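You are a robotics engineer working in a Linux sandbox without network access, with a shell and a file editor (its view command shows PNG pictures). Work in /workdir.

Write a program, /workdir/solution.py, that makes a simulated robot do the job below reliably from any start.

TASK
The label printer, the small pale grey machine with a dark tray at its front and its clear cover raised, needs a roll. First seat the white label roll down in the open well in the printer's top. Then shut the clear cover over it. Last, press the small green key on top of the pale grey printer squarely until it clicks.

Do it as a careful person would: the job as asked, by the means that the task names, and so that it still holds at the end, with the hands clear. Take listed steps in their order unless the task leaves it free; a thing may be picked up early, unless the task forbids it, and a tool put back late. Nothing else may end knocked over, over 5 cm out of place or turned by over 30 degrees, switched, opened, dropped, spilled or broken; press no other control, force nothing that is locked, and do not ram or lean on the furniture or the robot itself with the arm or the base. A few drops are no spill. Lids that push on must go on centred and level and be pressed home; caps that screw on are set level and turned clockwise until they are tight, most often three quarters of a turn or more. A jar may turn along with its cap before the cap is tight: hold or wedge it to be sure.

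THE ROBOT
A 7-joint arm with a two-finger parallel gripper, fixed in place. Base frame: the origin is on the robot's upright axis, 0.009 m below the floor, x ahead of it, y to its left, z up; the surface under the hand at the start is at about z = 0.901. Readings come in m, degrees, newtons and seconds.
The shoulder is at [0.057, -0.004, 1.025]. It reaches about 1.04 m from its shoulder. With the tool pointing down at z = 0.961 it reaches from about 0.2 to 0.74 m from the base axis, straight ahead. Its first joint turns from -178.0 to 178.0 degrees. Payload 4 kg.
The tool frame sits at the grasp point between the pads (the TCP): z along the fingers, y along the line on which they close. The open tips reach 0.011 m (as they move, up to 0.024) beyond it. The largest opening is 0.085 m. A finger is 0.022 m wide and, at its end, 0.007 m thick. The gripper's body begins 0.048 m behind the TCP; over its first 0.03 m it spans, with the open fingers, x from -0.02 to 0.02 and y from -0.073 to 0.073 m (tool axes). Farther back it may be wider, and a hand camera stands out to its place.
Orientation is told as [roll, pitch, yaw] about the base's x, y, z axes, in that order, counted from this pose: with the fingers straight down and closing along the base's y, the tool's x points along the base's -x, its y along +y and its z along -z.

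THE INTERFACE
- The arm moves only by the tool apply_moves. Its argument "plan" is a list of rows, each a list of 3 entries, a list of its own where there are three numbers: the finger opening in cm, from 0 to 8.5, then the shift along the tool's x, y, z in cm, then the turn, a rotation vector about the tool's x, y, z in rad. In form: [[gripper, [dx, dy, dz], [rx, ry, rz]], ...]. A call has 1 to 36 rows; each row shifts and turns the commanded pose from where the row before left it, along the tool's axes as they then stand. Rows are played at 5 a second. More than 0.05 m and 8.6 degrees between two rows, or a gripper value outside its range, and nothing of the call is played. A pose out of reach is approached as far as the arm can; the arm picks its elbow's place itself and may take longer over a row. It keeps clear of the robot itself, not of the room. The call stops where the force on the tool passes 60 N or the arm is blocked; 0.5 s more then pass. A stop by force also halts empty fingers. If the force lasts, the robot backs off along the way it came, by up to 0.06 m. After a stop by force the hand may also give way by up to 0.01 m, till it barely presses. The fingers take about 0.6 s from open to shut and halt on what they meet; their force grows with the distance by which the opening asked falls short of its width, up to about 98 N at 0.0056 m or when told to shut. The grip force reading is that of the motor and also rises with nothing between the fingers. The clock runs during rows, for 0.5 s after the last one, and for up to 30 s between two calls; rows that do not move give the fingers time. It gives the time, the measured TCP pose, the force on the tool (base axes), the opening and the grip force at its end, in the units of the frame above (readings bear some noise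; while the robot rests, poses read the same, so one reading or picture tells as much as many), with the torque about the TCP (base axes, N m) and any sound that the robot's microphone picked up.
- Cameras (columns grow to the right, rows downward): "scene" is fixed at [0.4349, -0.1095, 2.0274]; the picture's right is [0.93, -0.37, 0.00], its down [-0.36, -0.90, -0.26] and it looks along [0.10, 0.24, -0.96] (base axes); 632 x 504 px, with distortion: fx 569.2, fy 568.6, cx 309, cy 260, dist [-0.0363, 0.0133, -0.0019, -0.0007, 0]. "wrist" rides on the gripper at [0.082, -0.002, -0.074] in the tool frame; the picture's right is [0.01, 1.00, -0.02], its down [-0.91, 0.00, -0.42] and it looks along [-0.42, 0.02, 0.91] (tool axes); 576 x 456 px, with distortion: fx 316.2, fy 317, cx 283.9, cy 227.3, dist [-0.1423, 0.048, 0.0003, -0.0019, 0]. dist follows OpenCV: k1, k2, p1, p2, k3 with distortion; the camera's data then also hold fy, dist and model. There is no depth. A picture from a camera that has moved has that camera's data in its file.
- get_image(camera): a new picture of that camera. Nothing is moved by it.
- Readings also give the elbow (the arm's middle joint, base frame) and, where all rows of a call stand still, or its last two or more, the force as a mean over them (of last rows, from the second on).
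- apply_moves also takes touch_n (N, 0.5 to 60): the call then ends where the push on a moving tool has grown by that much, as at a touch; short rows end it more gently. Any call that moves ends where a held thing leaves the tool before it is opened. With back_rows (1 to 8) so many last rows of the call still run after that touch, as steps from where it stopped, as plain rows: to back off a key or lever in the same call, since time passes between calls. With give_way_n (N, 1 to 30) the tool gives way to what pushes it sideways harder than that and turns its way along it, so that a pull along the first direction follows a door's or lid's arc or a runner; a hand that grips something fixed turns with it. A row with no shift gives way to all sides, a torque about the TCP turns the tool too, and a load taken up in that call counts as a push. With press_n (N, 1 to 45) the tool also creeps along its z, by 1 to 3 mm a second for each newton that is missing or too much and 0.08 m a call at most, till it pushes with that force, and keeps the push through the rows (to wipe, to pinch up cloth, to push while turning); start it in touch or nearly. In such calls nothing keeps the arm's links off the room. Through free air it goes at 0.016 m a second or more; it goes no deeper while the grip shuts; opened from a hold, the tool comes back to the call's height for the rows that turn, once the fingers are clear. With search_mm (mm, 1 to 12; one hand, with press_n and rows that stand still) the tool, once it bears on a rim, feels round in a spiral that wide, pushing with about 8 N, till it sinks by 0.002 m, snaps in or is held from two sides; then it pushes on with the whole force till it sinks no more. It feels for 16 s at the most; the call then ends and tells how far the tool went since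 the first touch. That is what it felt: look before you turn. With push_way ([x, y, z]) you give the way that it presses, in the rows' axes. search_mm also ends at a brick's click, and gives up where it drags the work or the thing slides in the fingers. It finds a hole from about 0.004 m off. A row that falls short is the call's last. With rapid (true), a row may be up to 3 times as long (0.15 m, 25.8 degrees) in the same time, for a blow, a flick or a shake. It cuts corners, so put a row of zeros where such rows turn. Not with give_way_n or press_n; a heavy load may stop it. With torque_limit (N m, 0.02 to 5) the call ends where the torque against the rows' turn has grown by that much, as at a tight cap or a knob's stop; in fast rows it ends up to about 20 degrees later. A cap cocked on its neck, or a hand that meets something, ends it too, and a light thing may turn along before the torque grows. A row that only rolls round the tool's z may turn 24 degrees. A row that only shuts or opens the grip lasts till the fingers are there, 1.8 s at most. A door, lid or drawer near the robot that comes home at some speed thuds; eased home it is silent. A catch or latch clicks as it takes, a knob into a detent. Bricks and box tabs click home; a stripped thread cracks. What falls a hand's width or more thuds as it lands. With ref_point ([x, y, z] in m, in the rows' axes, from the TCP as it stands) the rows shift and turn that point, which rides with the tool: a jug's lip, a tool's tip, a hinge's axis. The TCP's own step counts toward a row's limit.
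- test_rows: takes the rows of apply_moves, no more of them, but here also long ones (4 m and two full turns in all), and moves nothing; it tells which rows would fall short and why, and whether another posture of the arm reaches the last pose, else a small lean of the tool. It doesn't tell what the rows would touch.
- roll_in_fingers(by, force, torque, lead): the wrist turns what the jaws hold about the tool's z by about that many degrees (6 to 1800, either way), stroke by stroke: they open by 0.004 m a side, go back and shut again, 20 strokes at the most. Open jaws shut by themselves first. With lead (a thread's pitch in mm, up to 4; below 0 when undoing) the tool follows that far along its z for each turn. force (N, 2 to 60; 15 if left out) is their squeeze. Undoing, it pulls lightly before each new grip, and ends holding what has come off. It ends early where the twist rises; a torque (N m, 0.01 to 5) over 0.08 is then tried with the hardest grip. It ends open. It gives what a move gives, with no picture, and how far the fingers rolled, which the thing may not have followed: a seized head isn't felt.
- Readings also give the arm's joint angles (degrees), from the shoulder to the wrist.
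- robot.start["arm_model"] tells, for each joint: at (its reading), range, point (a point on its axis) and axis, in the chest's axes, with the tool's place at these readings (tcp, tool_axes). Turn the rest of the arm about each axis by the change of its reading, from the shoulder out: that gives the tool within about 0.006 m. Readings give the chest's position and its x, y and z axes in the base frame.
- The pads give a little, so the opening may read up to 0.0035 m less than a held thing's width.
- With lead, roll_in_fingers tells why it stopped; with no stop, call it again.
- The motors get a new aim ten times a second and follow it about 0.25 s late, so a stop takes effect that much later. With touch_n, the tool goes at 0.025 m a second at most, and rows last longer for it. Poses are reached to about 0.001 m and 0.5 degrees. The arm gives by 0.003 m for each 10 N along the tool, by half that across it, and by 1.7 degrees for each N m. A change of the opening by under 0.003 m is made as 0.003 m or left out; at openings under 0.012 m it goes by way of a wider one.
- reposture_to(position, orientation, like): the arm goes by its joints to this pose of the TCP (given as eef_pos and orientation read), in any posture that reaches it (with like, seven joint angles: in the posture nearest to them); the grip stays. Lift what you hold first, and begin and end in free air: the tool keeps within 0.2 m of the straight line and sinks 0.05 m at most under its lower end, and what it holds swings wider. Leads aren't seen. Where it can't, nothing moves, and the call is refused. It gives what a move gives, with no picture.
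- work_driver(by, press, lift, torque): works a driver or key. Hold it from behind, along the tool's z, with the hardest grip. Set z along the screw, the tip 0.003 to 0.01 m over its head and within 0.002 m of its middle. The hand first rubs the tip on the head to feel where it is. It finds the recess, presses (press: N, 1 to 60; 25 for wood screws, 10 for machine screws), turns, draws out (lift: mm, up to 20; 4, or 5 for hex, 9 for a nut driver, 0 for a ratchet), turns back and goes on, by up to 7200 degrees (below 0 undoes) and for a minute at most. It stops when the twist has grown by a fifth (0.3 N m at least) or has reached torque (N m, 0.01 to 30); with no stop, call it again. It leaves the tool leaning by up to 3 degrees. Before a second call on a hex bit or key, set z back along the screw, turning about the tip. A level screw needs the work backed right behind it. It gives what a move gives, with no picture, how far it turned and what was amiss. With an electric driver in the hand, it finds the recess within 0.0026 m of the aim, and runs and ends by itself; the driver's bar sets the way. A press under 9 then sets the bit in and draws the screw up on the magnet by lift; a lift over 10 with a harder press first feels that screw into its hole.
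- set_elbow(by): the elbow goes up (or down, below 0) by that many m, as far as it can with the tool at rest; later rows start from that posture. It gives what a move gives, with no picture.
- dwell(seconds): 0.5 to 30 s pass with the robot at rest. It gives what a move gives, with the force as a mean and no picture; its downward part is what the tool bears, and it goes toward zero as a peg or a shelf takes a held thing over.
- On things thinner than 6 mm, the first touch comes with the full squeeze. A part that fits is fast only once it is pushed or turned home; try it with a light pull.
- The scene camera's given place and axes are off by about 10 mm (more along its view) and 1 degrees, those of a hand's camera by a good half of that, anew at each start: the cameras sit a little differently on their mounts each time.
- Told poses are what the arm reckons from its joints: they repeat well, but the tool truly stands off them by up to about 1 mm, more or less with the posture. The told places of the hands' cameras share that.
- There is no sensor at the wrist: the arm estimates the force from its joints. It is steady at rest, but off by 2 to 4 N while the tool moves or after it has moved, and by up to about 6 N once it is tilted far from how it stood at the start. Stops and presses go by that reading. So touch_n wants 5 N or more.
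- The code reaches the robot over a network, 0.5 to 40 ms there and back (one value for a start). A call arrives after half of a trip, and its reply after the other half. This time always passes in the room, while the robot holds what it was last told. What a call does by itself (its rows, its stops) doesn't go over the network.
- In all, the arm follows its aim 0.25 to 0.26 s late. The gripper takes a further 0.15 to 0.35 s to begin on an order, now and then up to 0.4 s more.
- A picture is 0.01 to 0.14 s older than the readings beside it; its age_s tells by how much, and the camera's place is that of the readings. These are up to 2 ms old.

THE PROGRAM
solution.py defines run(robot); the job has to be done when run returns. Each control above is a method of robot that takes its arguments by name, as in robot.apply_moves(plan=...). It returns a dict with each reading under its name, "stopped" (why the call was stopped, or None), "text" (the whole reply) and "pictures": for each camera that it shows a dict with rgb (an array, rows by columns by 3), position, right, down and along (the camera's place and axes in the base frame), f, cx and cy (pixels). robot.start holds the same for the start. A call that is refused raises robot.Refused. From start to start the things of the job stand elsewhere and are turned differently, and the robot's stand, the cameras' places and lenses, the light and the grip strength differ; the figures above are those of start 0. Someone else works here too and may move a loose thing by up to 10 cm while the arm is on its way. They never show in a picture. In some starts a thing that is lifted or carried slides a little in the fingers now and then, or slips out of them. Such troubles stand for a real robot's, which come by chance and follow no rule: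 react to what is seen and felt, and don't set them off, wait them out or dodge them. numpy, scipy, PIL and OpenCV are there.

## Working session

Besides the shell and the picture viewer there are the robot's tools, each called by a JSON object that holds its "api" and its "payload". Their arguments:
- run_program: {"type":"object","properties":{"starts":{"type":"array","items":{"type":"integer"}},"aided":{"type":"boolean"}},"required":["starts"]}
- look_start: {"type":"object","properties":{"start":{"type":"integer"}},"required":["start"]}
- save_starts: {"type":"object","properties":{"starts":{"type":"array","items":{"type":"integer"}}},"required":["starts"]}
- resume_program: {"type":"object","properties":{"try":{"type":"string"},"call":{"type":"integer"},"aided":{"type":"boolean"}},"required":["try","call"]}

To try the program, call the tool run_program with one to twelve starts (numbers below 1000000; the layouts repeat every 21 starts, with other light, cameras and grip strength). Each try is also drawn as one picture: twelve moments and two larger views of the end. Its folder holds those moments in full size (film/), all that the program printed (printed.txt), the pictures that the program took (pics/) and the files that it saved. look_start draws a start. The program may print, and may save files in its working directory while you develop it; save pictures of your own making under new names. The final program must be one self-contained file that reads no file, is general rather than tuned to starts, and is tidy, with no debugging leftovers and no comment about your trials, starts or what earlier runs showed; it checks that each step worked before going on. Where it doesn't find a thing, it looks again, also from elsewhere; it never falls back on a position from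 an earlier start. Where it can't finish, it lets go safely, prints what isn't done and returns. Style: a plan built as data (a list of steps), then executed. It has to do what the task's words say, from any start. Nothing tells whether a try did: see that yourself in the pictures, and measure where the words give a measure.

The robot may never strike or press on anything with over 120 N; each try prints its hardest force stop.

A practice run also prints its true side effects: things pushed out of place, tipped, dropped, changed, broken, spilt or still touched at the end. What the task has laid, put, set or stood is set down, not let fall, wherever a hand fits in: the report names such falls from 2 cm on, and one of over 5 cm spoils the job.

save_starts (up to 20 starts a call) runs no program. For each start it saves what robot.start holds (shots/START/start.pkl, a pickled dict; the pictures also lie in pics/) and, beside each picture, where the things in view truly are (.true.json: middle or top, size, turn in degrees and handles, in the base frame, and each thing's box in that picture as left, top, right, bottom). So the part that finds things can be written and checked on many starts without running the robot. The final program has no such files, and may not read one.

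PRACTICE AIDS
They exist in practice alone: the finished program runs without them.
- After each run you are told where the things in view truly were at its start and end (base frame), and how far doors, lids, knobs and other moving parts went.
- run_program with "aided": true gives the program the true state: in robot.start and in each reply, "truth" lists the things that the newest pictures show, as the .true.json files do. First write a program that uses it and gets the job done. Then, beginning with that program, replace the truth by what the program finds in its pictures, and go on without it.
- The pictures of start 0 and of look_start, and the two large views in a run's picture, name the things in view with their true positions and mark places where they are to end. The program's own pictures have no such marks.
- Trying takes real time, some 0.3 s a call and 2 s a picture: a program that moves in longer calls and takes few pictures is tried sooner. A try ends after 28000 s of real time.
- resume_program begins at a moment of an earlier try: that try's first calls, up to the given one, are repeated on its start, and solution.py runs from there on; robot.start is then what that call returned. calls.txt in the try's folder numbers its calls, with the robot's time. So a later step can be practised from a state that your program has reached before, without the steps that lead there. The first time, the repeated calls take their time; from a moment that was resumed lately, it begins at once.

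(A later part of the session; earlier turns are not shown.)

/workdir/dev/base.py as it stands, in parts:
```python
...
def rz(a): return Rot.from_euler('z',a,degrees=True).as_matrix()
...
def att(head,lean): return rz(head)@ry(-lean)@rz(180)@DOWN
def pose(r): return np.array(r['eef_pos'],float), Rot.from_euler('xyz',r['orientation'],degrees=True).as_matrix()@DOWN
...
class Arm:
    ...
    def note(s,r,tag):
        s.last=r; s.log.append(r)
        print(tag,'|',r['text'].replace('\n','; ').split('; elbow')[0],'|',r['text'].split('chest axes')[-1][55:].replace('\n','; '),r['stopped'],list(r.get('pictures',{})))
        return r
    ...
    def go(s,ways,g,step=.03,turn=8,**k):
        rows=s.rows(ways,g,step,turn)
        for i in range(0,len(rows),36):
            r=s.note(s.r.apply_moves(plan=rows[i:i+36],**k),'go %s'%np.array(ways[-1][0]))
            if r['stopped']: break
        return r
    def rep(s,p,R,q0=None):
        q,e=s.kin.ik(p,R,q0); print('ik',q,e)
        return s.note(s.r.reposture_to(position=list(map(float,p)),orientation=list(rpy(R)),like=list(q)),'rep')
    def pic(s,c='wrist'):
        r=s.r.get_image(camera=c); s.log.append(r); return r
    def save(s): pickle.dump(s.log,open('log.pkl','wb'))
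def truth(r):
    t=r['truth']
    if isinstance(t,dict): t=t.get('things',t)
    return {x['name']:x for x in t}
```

View /workdir/pics/a.png

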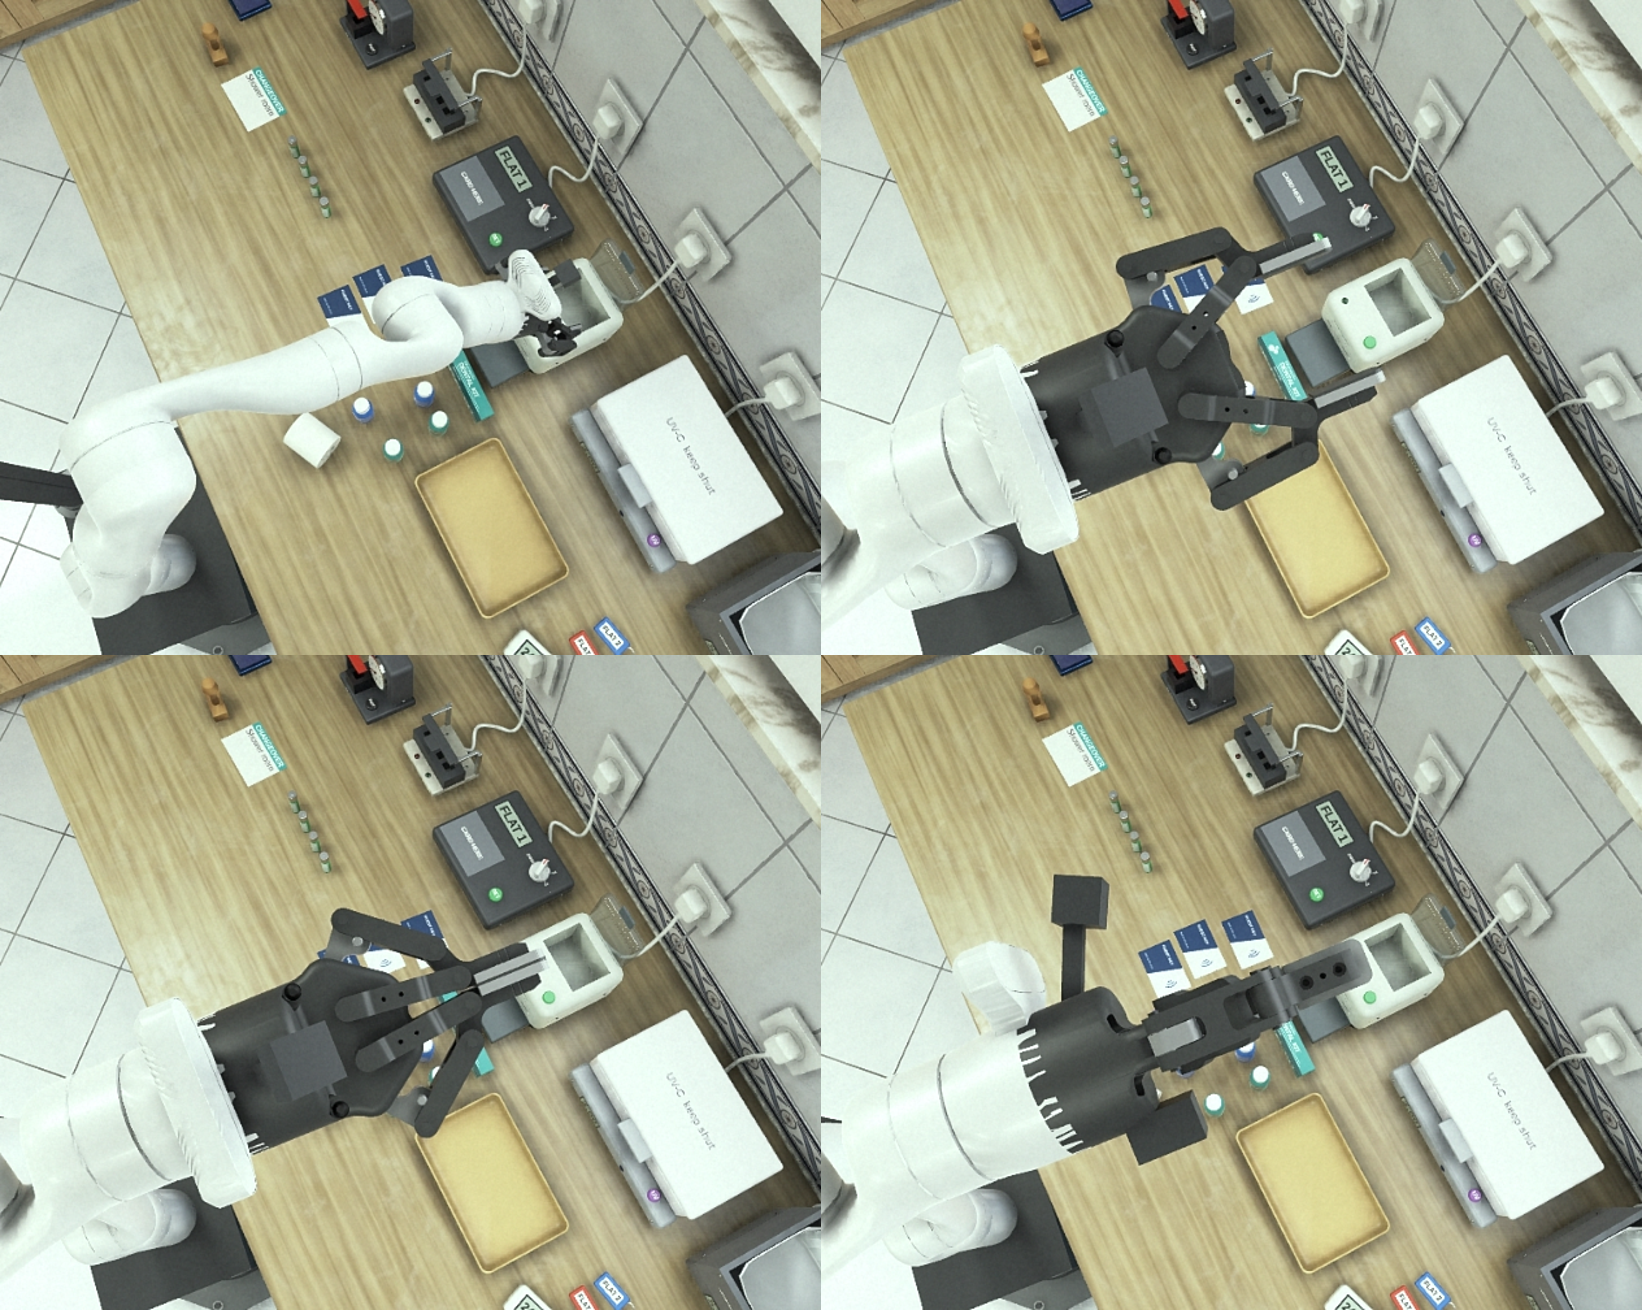

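View /workdir/runs/002_start0/film.png

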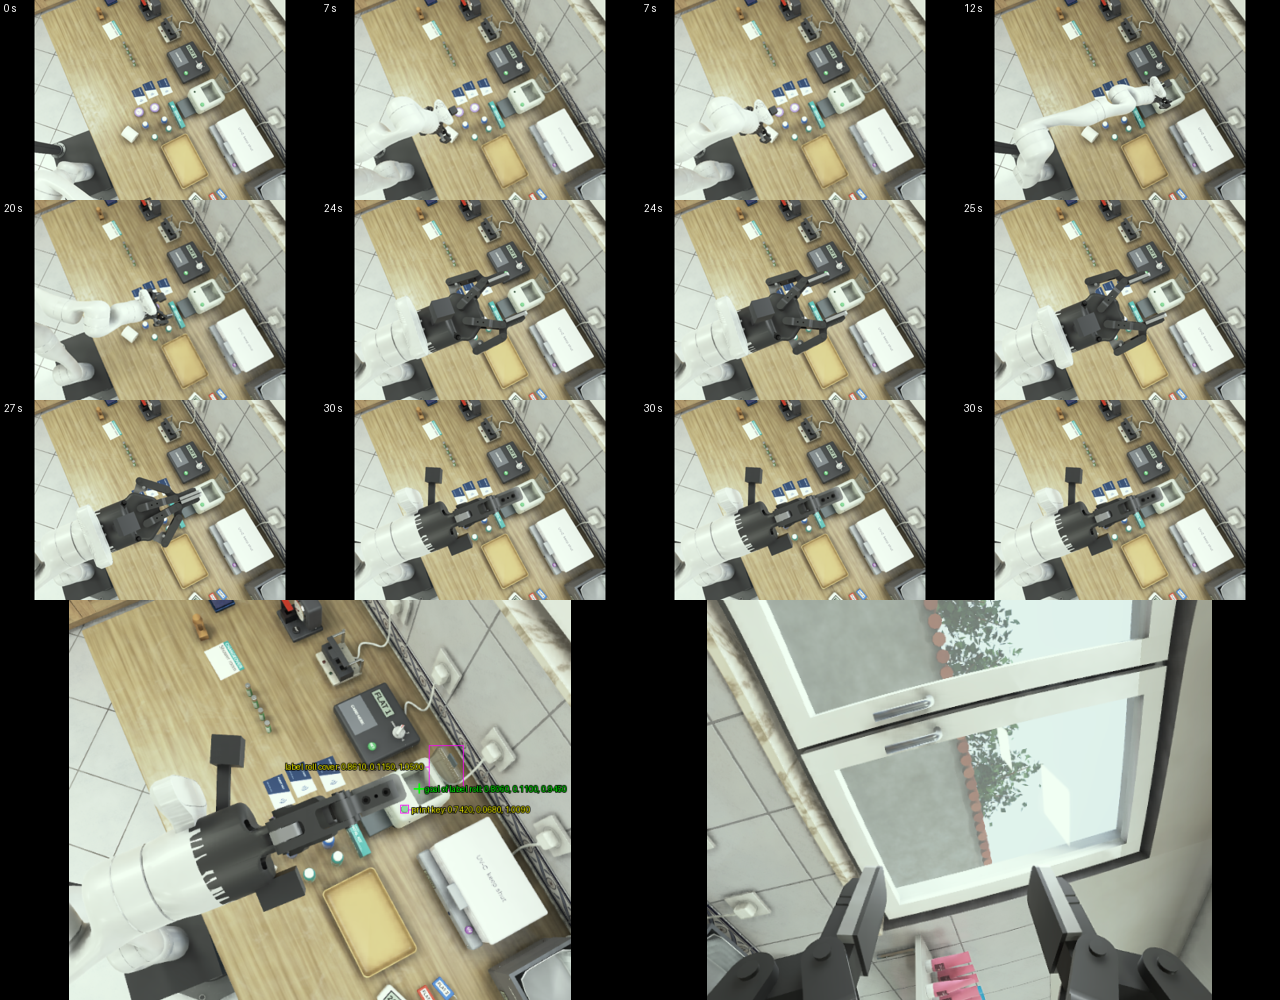

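```bash
cd /workdir; cat > dev/cam.py <<'E'
import numpy as np, cv2
def K(c): return np.array([[c['f'],0,c['cx']],[0,c['fy'],c['cy']],[0,0,1.]])
def Rc(c): return np.array([c['right'],c['down'],c['along']])
def proj(c,P):
    X=(np.asarray(P,float).reshape(-1,3)-c['position'])@Rc(c).T
    return cv2.projectPoints(X,np.zeros(3),np.zeros(3),K(c),np.array(c['dist'],float))[0].reshape(-1,2)
def rays(c,uv):
    n=cv2.undistortPoints(np.asarray(uv,float).reshape(-1,1,2),K(c),np.array(c['dist'],float)).reshape(-1,2)
    d=np.c_[n,np.ones(len(n))]@Rc(c); return d/np.linalg.norm(d,axis=1)[:,None]
def tri(obs):
    A=np.zeros((3,3));b=np.zeros(3)
    for c,uv in obs:
        d=rays(c,uv)[0];M=np.eye(3)-np.outer(d,d);A+=M;b+=M@c['position']
    return np.linalg.solve(A,b)
E
cat > dev/t1.py <<'E'
from base import *; from cam import *
L=pickle.load(open('runs/002_start0/log.pkl','rb'))
for i,r in enumerate(L): print(i,list(r.get('pictures',{})), r.get('eef_pos'))
outs=[]
for i,ax in ((16,1),(18,1),(20,0)):
    c=L[i]['pictures']['scene']; p,R=pose(L[i-1])
    S=4000
    zz,aa=np.meshgrid(np.arange(-.2,.04,1/S),np.arange(-.09,.12,1/S),indexing='ij')
    P=p+zz[...,None]*R[:,2]+aa[...,None]*R[:,ax]
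    uv=proj(c,P).reshape(*zz.shape,2).astype(np.float32)
    im=cv2.remap(c['rgb'],uv[...,0],uv[...,1],cv2.INTER_CUBIC)
    im=(255*(im/255)**.6).astype(np.uint8); g=im.copy()
    for k in range(0,im.shape[0],40): cv2.line(g,(0,k),(2000,k),(255,0,0) if k!=800 else (0,0,255),1)
    for k in range(0,im.shape[1],40): cv2.line(g,(k,0),(k,2000),(255,0,0) if k!=360 else (0,0,255),1)
    outs.append(cv2.addWeighted(im,.6,g,.4,0)[:, (80 if ax else 60):(640 if ax else 840)])
cv2.imwrite('pics/a.png',np.hstack(outs)[...,::-1])
E
PYTHONPATH=dev python3 dev/t1.py
```

```text
Traceback (most recent call last):
  File "/workdir/dev/t1.py", line 1, in <module>
    from base import *; from cam import *
    ^^^^^^^^^^^^^^^^^^
  File "/workdir/dev/base.py", line 1, in <module>
    import numpy as np, cv2, pickle
ModuleNotFoundError: No module named 'cv2'
```

View /workdir/pics/a.png

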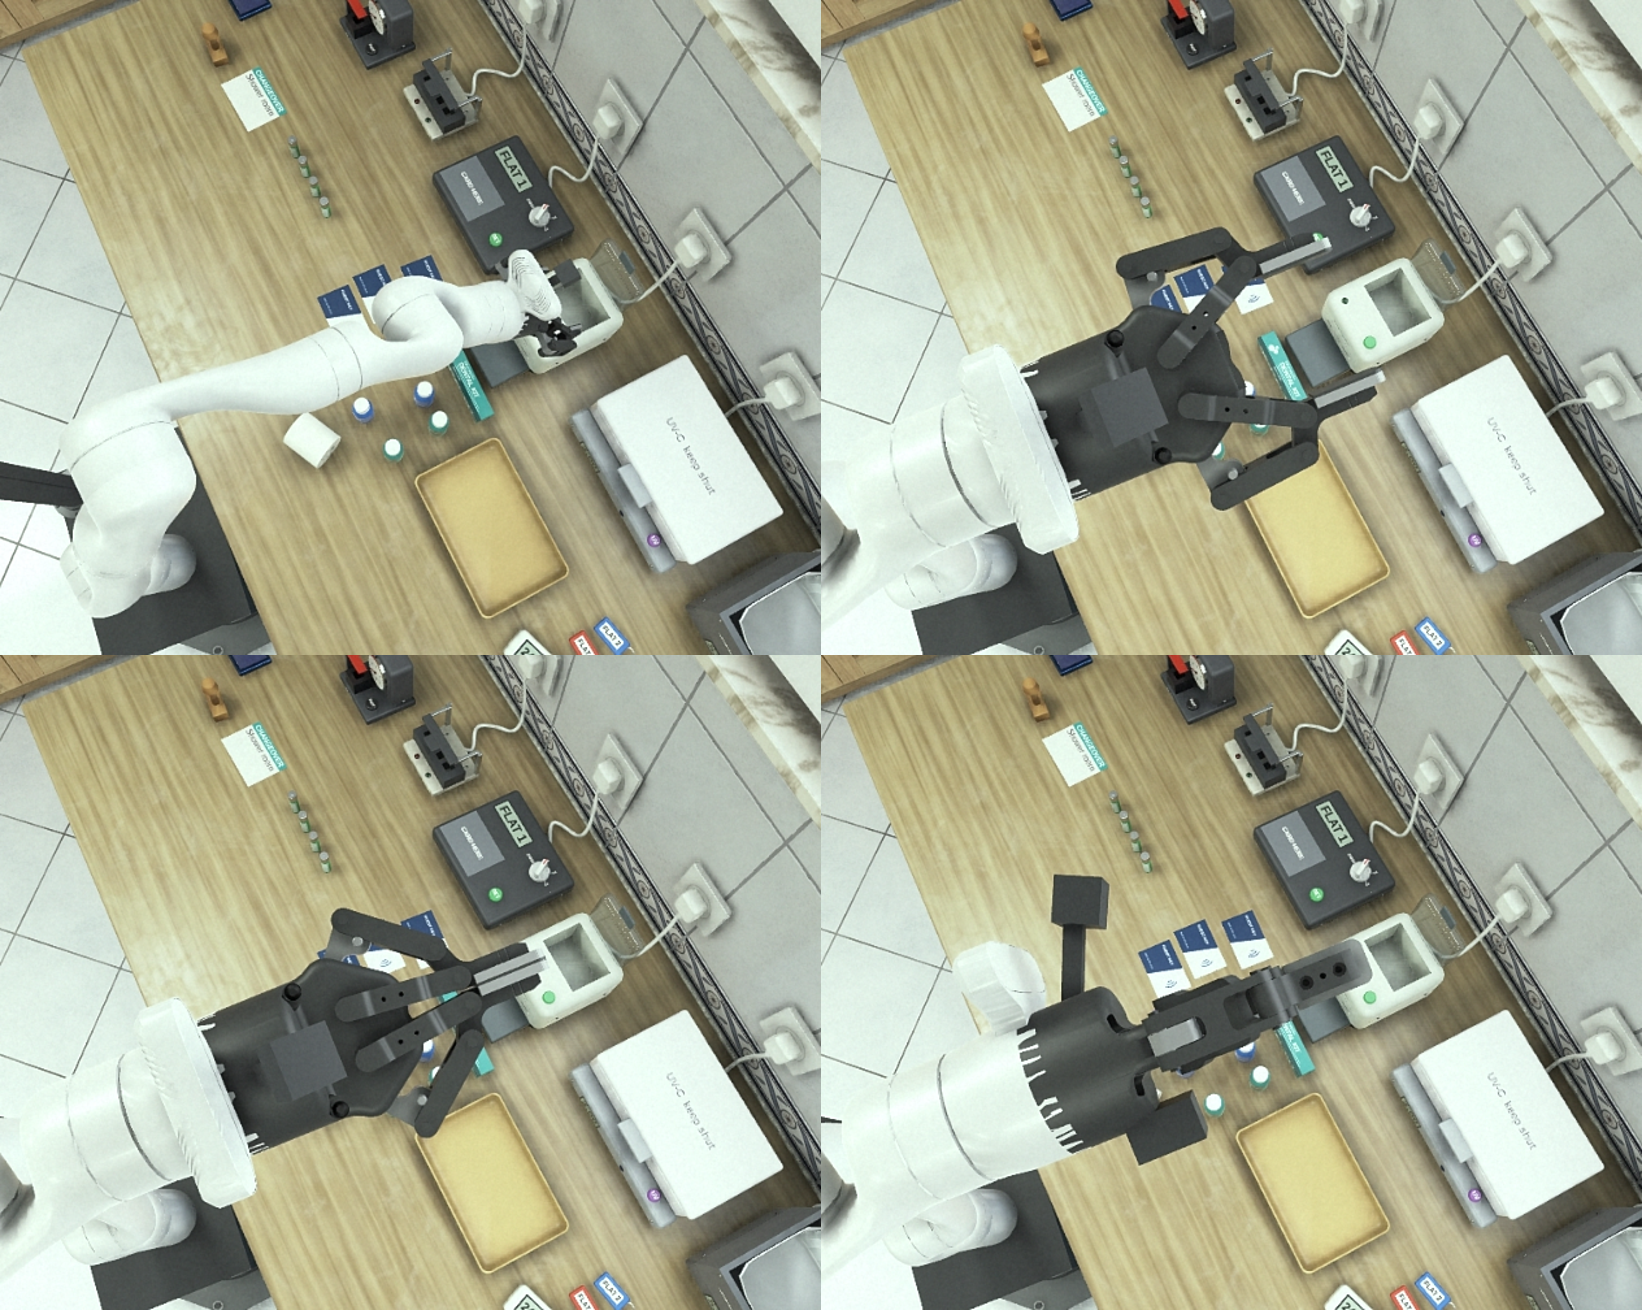

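```bash
cd /workdir; python3 dev/t1.py | tail -9
```

```text
12 [] [0.5481, 0.0876, 1.1957]
13 [] [0.5308, -0.0292, 1.6799]
14 ['scene'] None
15 [] [0.5304, -0.0301, 1.6796]
16 ['scene'] None
17 [] [0.5298, -0.0294, 1.68]
18 ['scene'] None
19 [] [0.5294, -0.029, 1.6801]
20 ['scene'] None
```

View /workdir/pics/a.png

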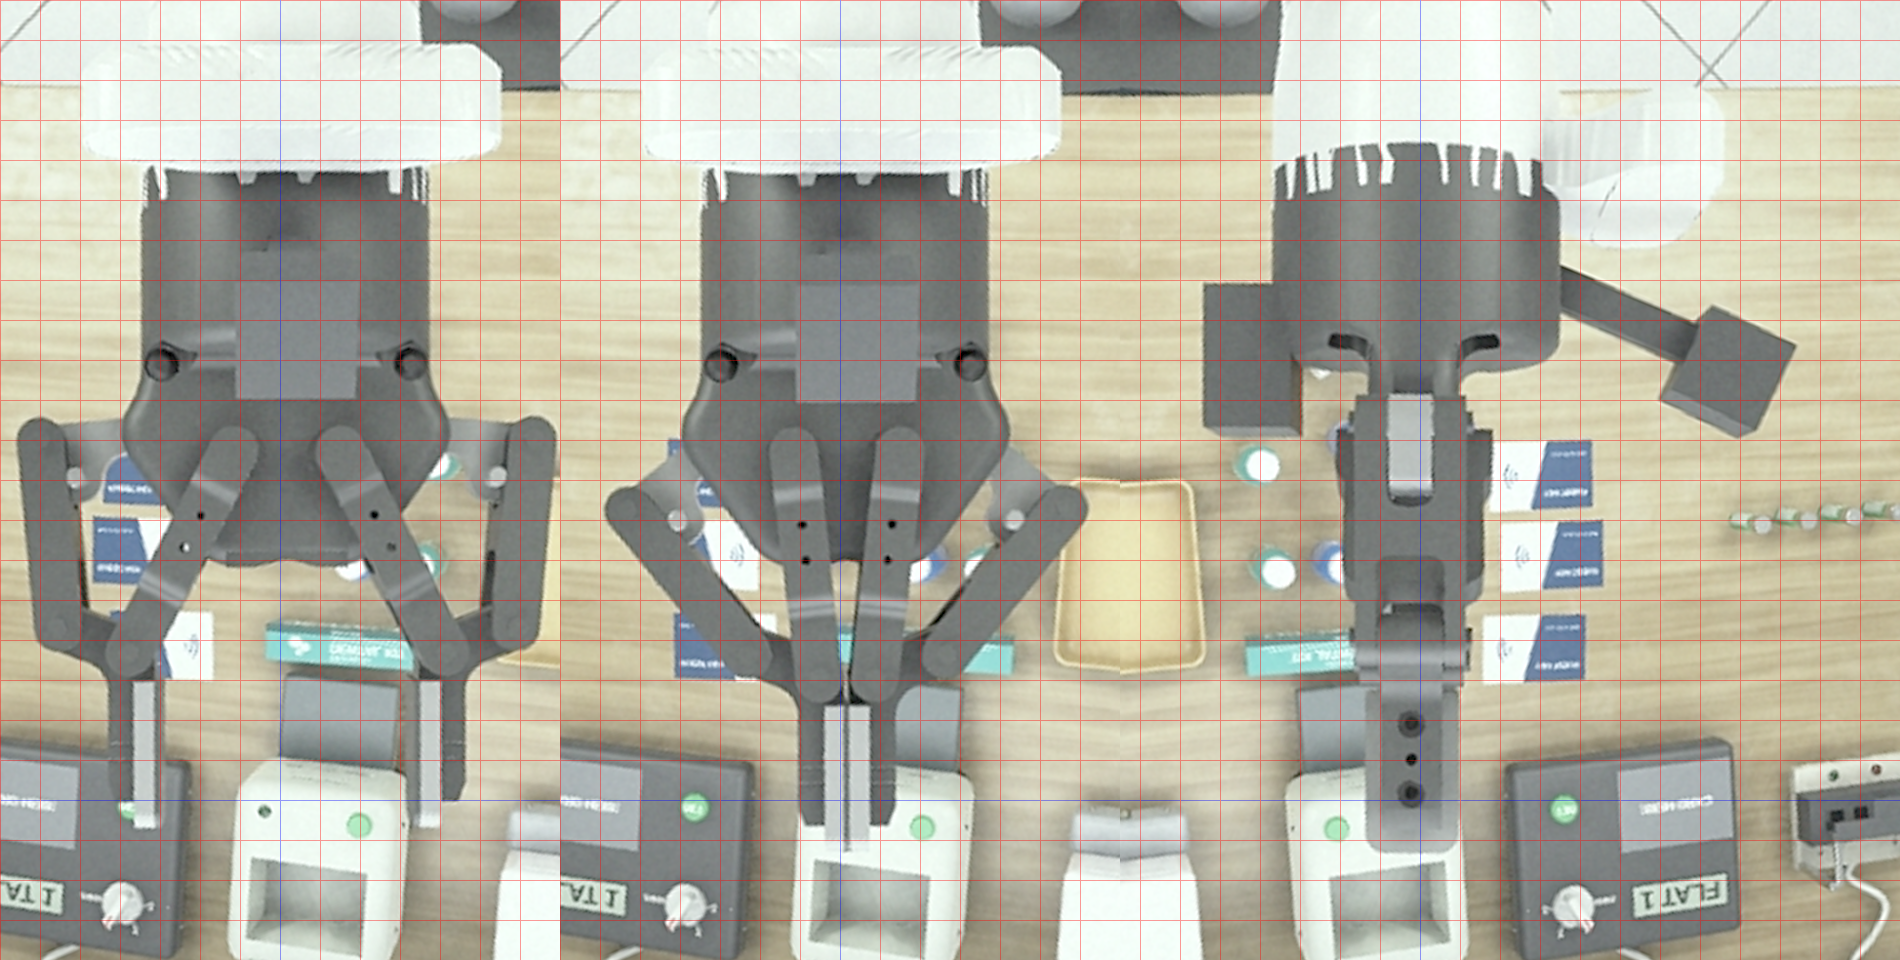

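```bash
cd /workdir; cat > dev/t2.py <<'E'
from base import *; from cam import *
L=pickle.load(open('runs/002_start0/log.pkl','rb'))
idx=[i for i,r in enumerate(L) if 'wrist' in r.get('pictures',{})][2:]
C=[L[i]['pictures']['wrist'] for i in idx]
off=[(1152,0),(0,456),(576,456),(1152,456)]
pts={'bl':[(1391,163),(212,669),(795,702),(1401,612)],'br':[(1471,163),(352,668),(925,701),(1497,668)],'fl':[(1389,216),(204,773),(780,787),(1339,661)],'fr':[(1473,216),(360,773),(937,787),(1441,734)],
'key':[(1468,248),(352,841),(935,850),(1384,768)],'led':[(1394,250),(215,842),(786,854),(1304,699)],
'tabl':[(1414,73),(245,496),(832,539),(1459,473)],'tabr':[(1449,73),(327,496),(888,539),(1510,488)],'tabbl':[(1414,93),(247,541),(833,575),(1458,505)],'tabbr':[(1449,93),(326,541),(887,575),(1504,525)]}
def corr(x):
    out=[]
    for c in C:
        c=dict(c);R=Rc(c); c['position']=c['position']+R.T@x[:3]; R=Rot.from_rotvec(x[3:6]).as_matrix()@R
        c['right'],c['down'],c['along']=R; out.append(c)
    return out
W=np.array([.806,.110,.945])
def res(x):
    cs=corr(x);r=[]
    P={}
    for n,o in pts.items():
        o=np.array(o)-off; P[n]=tri(list(zip(cs,o)))
        r+=[proj(c,P[n])[0]-u for c,u in zip(cs,o)]
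    r.append((P['key']-[.742,.068,1.012])*2000)
    r.append((sum(P[k] for k in('bl','br','fl','fr'))/4-W)[:2]*2000)
    res.P=P
    return np.r_[np.concatenate(r),x[:3]/.006,x[3:]/.01]
o=least_squares(res,np.zeros(6));print(o.x,np.std(o.fun))
for x in (np.zeros(6),o.x):
    res(x)
    for n,p in res.P.items(): print(n,rz(-5)@(p-W), p[2])
E
python3 dev/t2.py
```

```text
[-0.0004 -0.0019 -0.0016  0.0038  0.0016  0.0012] 0.802692669468369
bl [0.0315 0.0428 0.0595] 1.0045244428110573
br [ 0.0311 -0.0454  0.0618] 1.0068346937334753
fl [-0.0314  0.0429  0.0588] 1.0038009903928256
fr [-0.0308 -0.0451  0.0585] 1.0034763136327742
key [-0.0674 -0.0368  0.0651] 1.0101153010282593
led [-0.0675  0.0352  0.0599] 1.0049170744752116
tabl [0.0568 0.0144 0.1616] 1.106581752712646
tabr [ 0.0587 -0.0158  0.1611] 1.10614137086851
tabbl [0.0548 0.0145 0.1421] 1.0871293236925095
tabbr [ 0.0554 -0.0172  0.1418] 1.0868126994717535
bl [0.0319 0.0439 0.0605] 1.0054982929072116
br [ 0.0316 -0.0446  0.063 ] 1.0079667716958998
fl [-0.0312  0.0439  0.0598] 1.0048445117027833
fr [-0.0305 -0.0445  0.0597] 1.0046834003968044
key [-0.0672 -0.0362  0.0666] 1.0115519629076835
led [-0.0674  0.0361  0.0611] 1.0061378038090882
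tabl [0.0569 0.0152 0.1635] 1.108454870122388
tabr [ 0.0589 -0.0149  0.163 ] 1.1080155608519513
tabbl [0.0551 0.0154 0.1439] 1.0888838559351837
tabbr [ 0.0557 -0.0163  0.1436] 1.08858994177905
```

```bash
cd /workdir; python3 - <<'E'
import re
s=open('dev/base.py').read()
a=s.index("        print(tag,'|'"); b=s.index("\n",a)
s=s[:a]+"""        extra=[l for l in r['text'].split('\\n') if l.split(':')[0] not in ('t','eef_pos','orientation','force','ft_torque','gripper_width','grasp_force','joint angles','elbow','chest position','chest axes')]
        print(tag,r['t'],r['eef_pos'],r['orientation'],'F',r['force'],'w',r['gripper_width'],r['grasp_force'],np.round(r['joint angles']).astype(int),extra,r['stopped'])"""+s[b:]
s=s.replace("    def pic(","    def hold(s,g,n=2,**k): return s.note(s.r.apply_moves(plan=[[g,[0,0,0],[0,0,0]]]*n,**k),'hold')\n    def pic(")
open('dev/base.py','w').write(s)
E
cat > dev/e2.py <<'E'
def run(robot):
    a=Arm(robot)
    try:
        T=truth(robot.start); Z=np.array([0,0,1.])
        roll=np.array(T['label roll']['centre']); L,D,_=T['label roll']['size']; well=np.array(T['label roll well']['top']); h=T['label roll well']['yaw']+90
        s=T['label roll well']['size'][0]/.089; rim=well+Z*.060*s
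        rh=(T['label roll']['yaw']+90-h+90)%180-90+h
        lean=25
        G=att(rh,lean); corner=np.array([-.011,0,.0175])
        pc=roll+Z*(D/2-.017)-rz(rh)@[.006,0,0]
        p=pc-G@corner
        inh=G.T@(roll-p); print('in hand',inh)
        a.rep(p+Z*.15,G); a.hold(8.5); a.pic()
        a.go([(p+Z*.04,G)],L*100+1.2); a.hold(L*100+1.2); a.hold(L*100+1.2); a.pic()
        a.go([(p,G)],L*100+1.2,step=.01)
        a.hold(L*100-.6,3); g=L*100-.6; a.pic()
        a.go([(p+Z*.15,G)],g,step=.02); r=a.pic(); print(truth(r)['label roll'])
        W=att(h,lean); u=rz(h)@[1,0,0]
        q=rim+Z*(D/2+.01)-W@inh
        a.go([(q+Z*.01-u*.08,W),(q,W)],g); a.hold(g); a.go([(q,W)],g); r=a.pic(); print(truth(r)['label roll'])
        a.go([(q-Z*.07,W)],g,step=.005,touch_n=8); r=a.pic(); print(truth(r)['label roll'])
        a.hold(g)
        a.go([(pose(a.last)[0]+Z*.002,W)],g)
        g=L*100+.5
        a.hold(g,3); r=a.pic(); print(truth(r)['label roll'])
        a.go([(pose(a.last)[0]+Z*.04-u*.01,W)],g,step=.01); a.pic()
        piv=np.array(T['label roll cover']['pivot']); C=att(h,35); corner=np.array([-.011,0,.024])
        def arc(t,r=.088*s,o=.013*s):
            t=np.radians(t); return piv+r*(-u*np.cos(t)+Z*np.sin(t))+o*(u*np.sin(t)+Z*np.cos(t))-C@corner
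        a.go([(rim+Z*.14,C),(arc(112)+Z*.045,C)],0); a.pic()
        a.go([(arc(112),C)],0,step=.01,touch_n=8); a.pic()
        for t0,t1 in ((112,80),(80,60),(60,40),(40,20),(20,8)):
            a.go([(arc(t),C) for t in np.linspace(t0,t1,6)[1:]],0,touch_n=20); r=a.pic(); print(truth(r).get('label roll cover'))
        for i in range(10):
            r=a.go([(pose(a.last)[0]-Z*.002,C)],0); r=a.hold(0)
            if r['force'][2]>20: break
        a.go([(pose(a.last)[0]+Z*.05,C)],0); r=a.pic(); print(truth(r).get('label roll cover'))
        key=np.array(T['print key']['handles'][0]); Kq=att(h,8)@rz(90)
        k=key-Kq@[0,0,.024]
        a.go([(k+Z*.04,Kq),(k+Z*.006,Kq)],0); a.pic()
        for i in range(12):
            r=a.go([(pose(a.last)[0]-Z*.0015,Kq)],0)
            if r['force'][2]>15: break
        a.go([(k+Z*.04-u*.05,Kq)],0)
    finally: a.save()
E
cat dev/base.py dev/e2.py > solution.py
```

```text
(no output)
```

{"api": "run_program", "payload": {"starts": [0], "aided": true}}

```text
start 0: the program ran to its end; ended at 79 s after 75 calls; force stops 0; side effects: none; picture: runs/003_start0/film.png
truly, at the start (base frame, m): label roll middle [0.369, 0.075, 0.929], turned -59.0 degrees; label roll well top [0.806, 0.11, 0.945], turned -85.0 degrees; label roll cover middle [0.861, 0.115, 1.05], turned to 91.5 degrees (shut 0.0, open 100.0); print key middle [0.742, 0.068, 1.009], slid to -0.0 (shut 0.0, open 0.003); air conditioner remote middle [0.57, -0.37, 0.911], turned -65.0 degrees; guest tray middle [0.571, -0.14, 0.913], turned -85.0 degrees; guest shampoo bottle middle [0.477, 0.014, 0.944], turned -88.0 degrees; flat one key fob middle [0.63, -0.354, 0.905], turned to 0.0 degrees (shut -100.0, open 100.0); flat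 one key middle [0.639, -0.411, 0.903], turned -81.0 degrees; flat two key fob middle [0.673, -0.351, 0.905], turned to 0.0 degrees (shut -100.0, open 100.0); guest shampoo bottle middle [0.555, 0.026, 0.944], turned -89.0 degrees
truly, at the end (base frame, m): label roll middle [0.804, 0.11, 0.974], turned -85.0 degrees; label roll cover middle [0.807, 0.11, 1.017], turned to -0.0 degrees (shut 0.0, open 100.0); print key middle [0.742, 0.068, 1.009], slid to -0.0 (shut 0.0, open 0.003); label printer middle [0.757, 0.106, 0.953], turned -85.0 degrees; dental kit box middle [0.623, 0.083, 0.912], turned -87.0 degrees; guest shower gel bottle middle [0.551, 0.075, 0.944], turned -84.0 degrees; guest shampoo bottle middle [0.555, 0.026, 0.944], turned -89.0 degrees; wrapped lavender soap middle [0.534, 0.161, 0.909], turned -63.0 degrees; card write key middle [0.753, 0.267, 0.941], slid to -0.0 (shut 0.0, open 0.003); guest shampoo bottle middle [0.477, 0.014, 0.944], turned -88.0 degrees; door key card middle [0.627, 0.25, 0.902], turned -89.0 degrees; label printer cord middle [0.903, 0.12, 0.939]; guest shower gel bottle middle [0.457, 0.087, 0.944], turned -52.0 degrees; label printer plug middle [0.974, 0.104, 1.078], turned -85.0 degrees; flat number dial middle [0.835, 0.277, 0.947], turned to 60.0 degrees (shut 0.0, open 180.0); guest tray middle [0.571, -0.14, 0.913], turned -85.0 degrees
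truly, parts that move: label roll cover turns from 0 (shut) to 100 (open) degrees: 91.5 at the start, 0 to 91.5 on the way, -0 at the end; print key slides from 0 (shut) to 3 (open) mm: -0 at the start, -0 to 3.1 on the way, -0 at the end; flat one key fob turns from -100 (shut) to 100 (open) degrees: 0 at the start, 0 to 0 on the way, 0 at the end; flat two key fob turns from -100 (shut) to 100 (open) degrees: 0 at the start, 0 to 0 on the way, 0 at the end; card write key slides from 0 (shut) to 3 (open) mm: -0 at the start, -0 to -0 on the way, -0 at the end; flat number dial turns from 0 (shut) to 180 (open) degrees: 60 at the start, 60 to 60 on the way, 60 at the end; uv box lid turns from 0 (shut) to 92 (open) degrees: -0 at the start, -0 to -0 on the way, -0 at the end
allow a turn about the tool's z of: [90.0, -260.0]"] None
go [0.7385 0.068  1.0398] 70.1 [0.7387, 0.0673, 1.0386] [-7.9, 0.2, 95.1] F [-0.5, -0.2, 1.5] w 0.0 73.2 [ 14  53  36  28 -30  96 -82] ["joints allow a turn about the tool's z of: [90.0, -270.0]"] None
go [0.7387 0.0673 1.0371] 70.8 [0.7386, 0.0677, 1.0379] [-8.1, -0.3, 94.6] F [0.4, -0.9, 2.8] w 0.0 73.5 [ 14  52  36  29 -30  95 -82] ["joints allow a turn about the tool's z of: [90.0, -270.0]"] None
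go [0.7386 0.0677 1.0364] 71.5 [0.7385, 0.067, 1.0362] [-8.1, -0.3, 95.1] F [0.8, -2.3, 1.3] w 0.0 74.1 [ 14  52  36  29 -30  94 -82] ["joints allow a turn about the tool's z of: [100.0, -270.0]"] None
go [0.7385 0.067  1.0347] 72.2 [0.7386, 0.0673, 1.0347] [-7.9, 0.2, 95.1] F [1.9, -2.0, 0.0] w 0.0 74.1 [ 14  53  36  29 -30  95 -82] ["joints allow a turn about the tool's z of: [100.0, -270.0]"] None
go [0.7386 0.0673 1.0332] 73.0 [0.7383, 0.0678, 1.0338] [-8.0, 0.1, 95.1] F [1.0, -1.7, 0.0] w 0.0 74.1 [ 15  53  39  30 -32  94 -81] ["joints allow a turn about the tool's z of: [100.0, -270.0]", 'heard: click'] None
go [0.7383 0.0678 1.0323] 73.7 [0.7392, 0.0674, 1.0329] [-7.9, 0.1, 95.1] F [0.6, -0.9, 1.0] w 0.0 73.4 [ 15  53  39  30 -32  95 -81] ["joints allow a turn about the tool's z of: [100.0, -270.0]"] None
go [0.7392 0.0674 1.0314] 74.4 [0.7391, 0.0672, 1.0328] [-8.3, -0.2, 94.7] F [0.4, -3.2, 4.6] w 0.0 73.7 [ 15  52  39  31 -32  94 -81] ["joints allow a turn about the tool's z of: [100.0, -270.0]"] None
go [0.7391 0.0672 1.0313] 75.2 [0.739, 0.0674, 1.0327] [-8.3, 0.3, 94.7] F [0.3, -2.2, 6.1] w 0.0 74.0 [ 15  52  39  31 -32  94 -81] ["joints allow a turn about the tool's z of: [100.0, -270.0]"] None
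go [0.739  0.0674 1.0312] 75.9 [0.7391, 0.0672, 1.0326] [-8.1, -0.2, 95.2] F [0.4, -1.9, 8.3] w 0.0 74.1 [ 14  53  38  30 -32  94 -81] ["joints allow a turn about the tool's z of: [100.0, -270.0]"] None
go [0.7391 0.0672 1.0311] 76.6 [0.7392, 0.0673, 1.0326] [-7.9, 0.0, 95.2] F [0.3, -2.1, 8.9] w 0.0 73.9 [ 14  53  38  29 -32  95 -81] ["joints allow a turn about the tool's z of: [100.0, -270.0]"] None
go [0.7392 0.0673 1.0311] 77.4 [0.7392, 0.0673, 1.0325] [-7.9, 0.0, 95.2] F [0.5, -2.2, 10.0] w 0.0 73.9 [ 14  53  38  30 -32  94 -81] ["joints allow a turn about the tool's z of: [100.0, -270.0]"] None
go [0.6889 0.0634 1.0758] 78.6 [0.688, 0.0644, 1.0675] [-7.8, -0.1, 94.8] F [1.1, -0.9, 1.0] w 0.0 73.3 [ 20  43  40  44 -28  91 -78] ["joints allow a turn about the tool's z of: [100.0, -270.0]"] None
```

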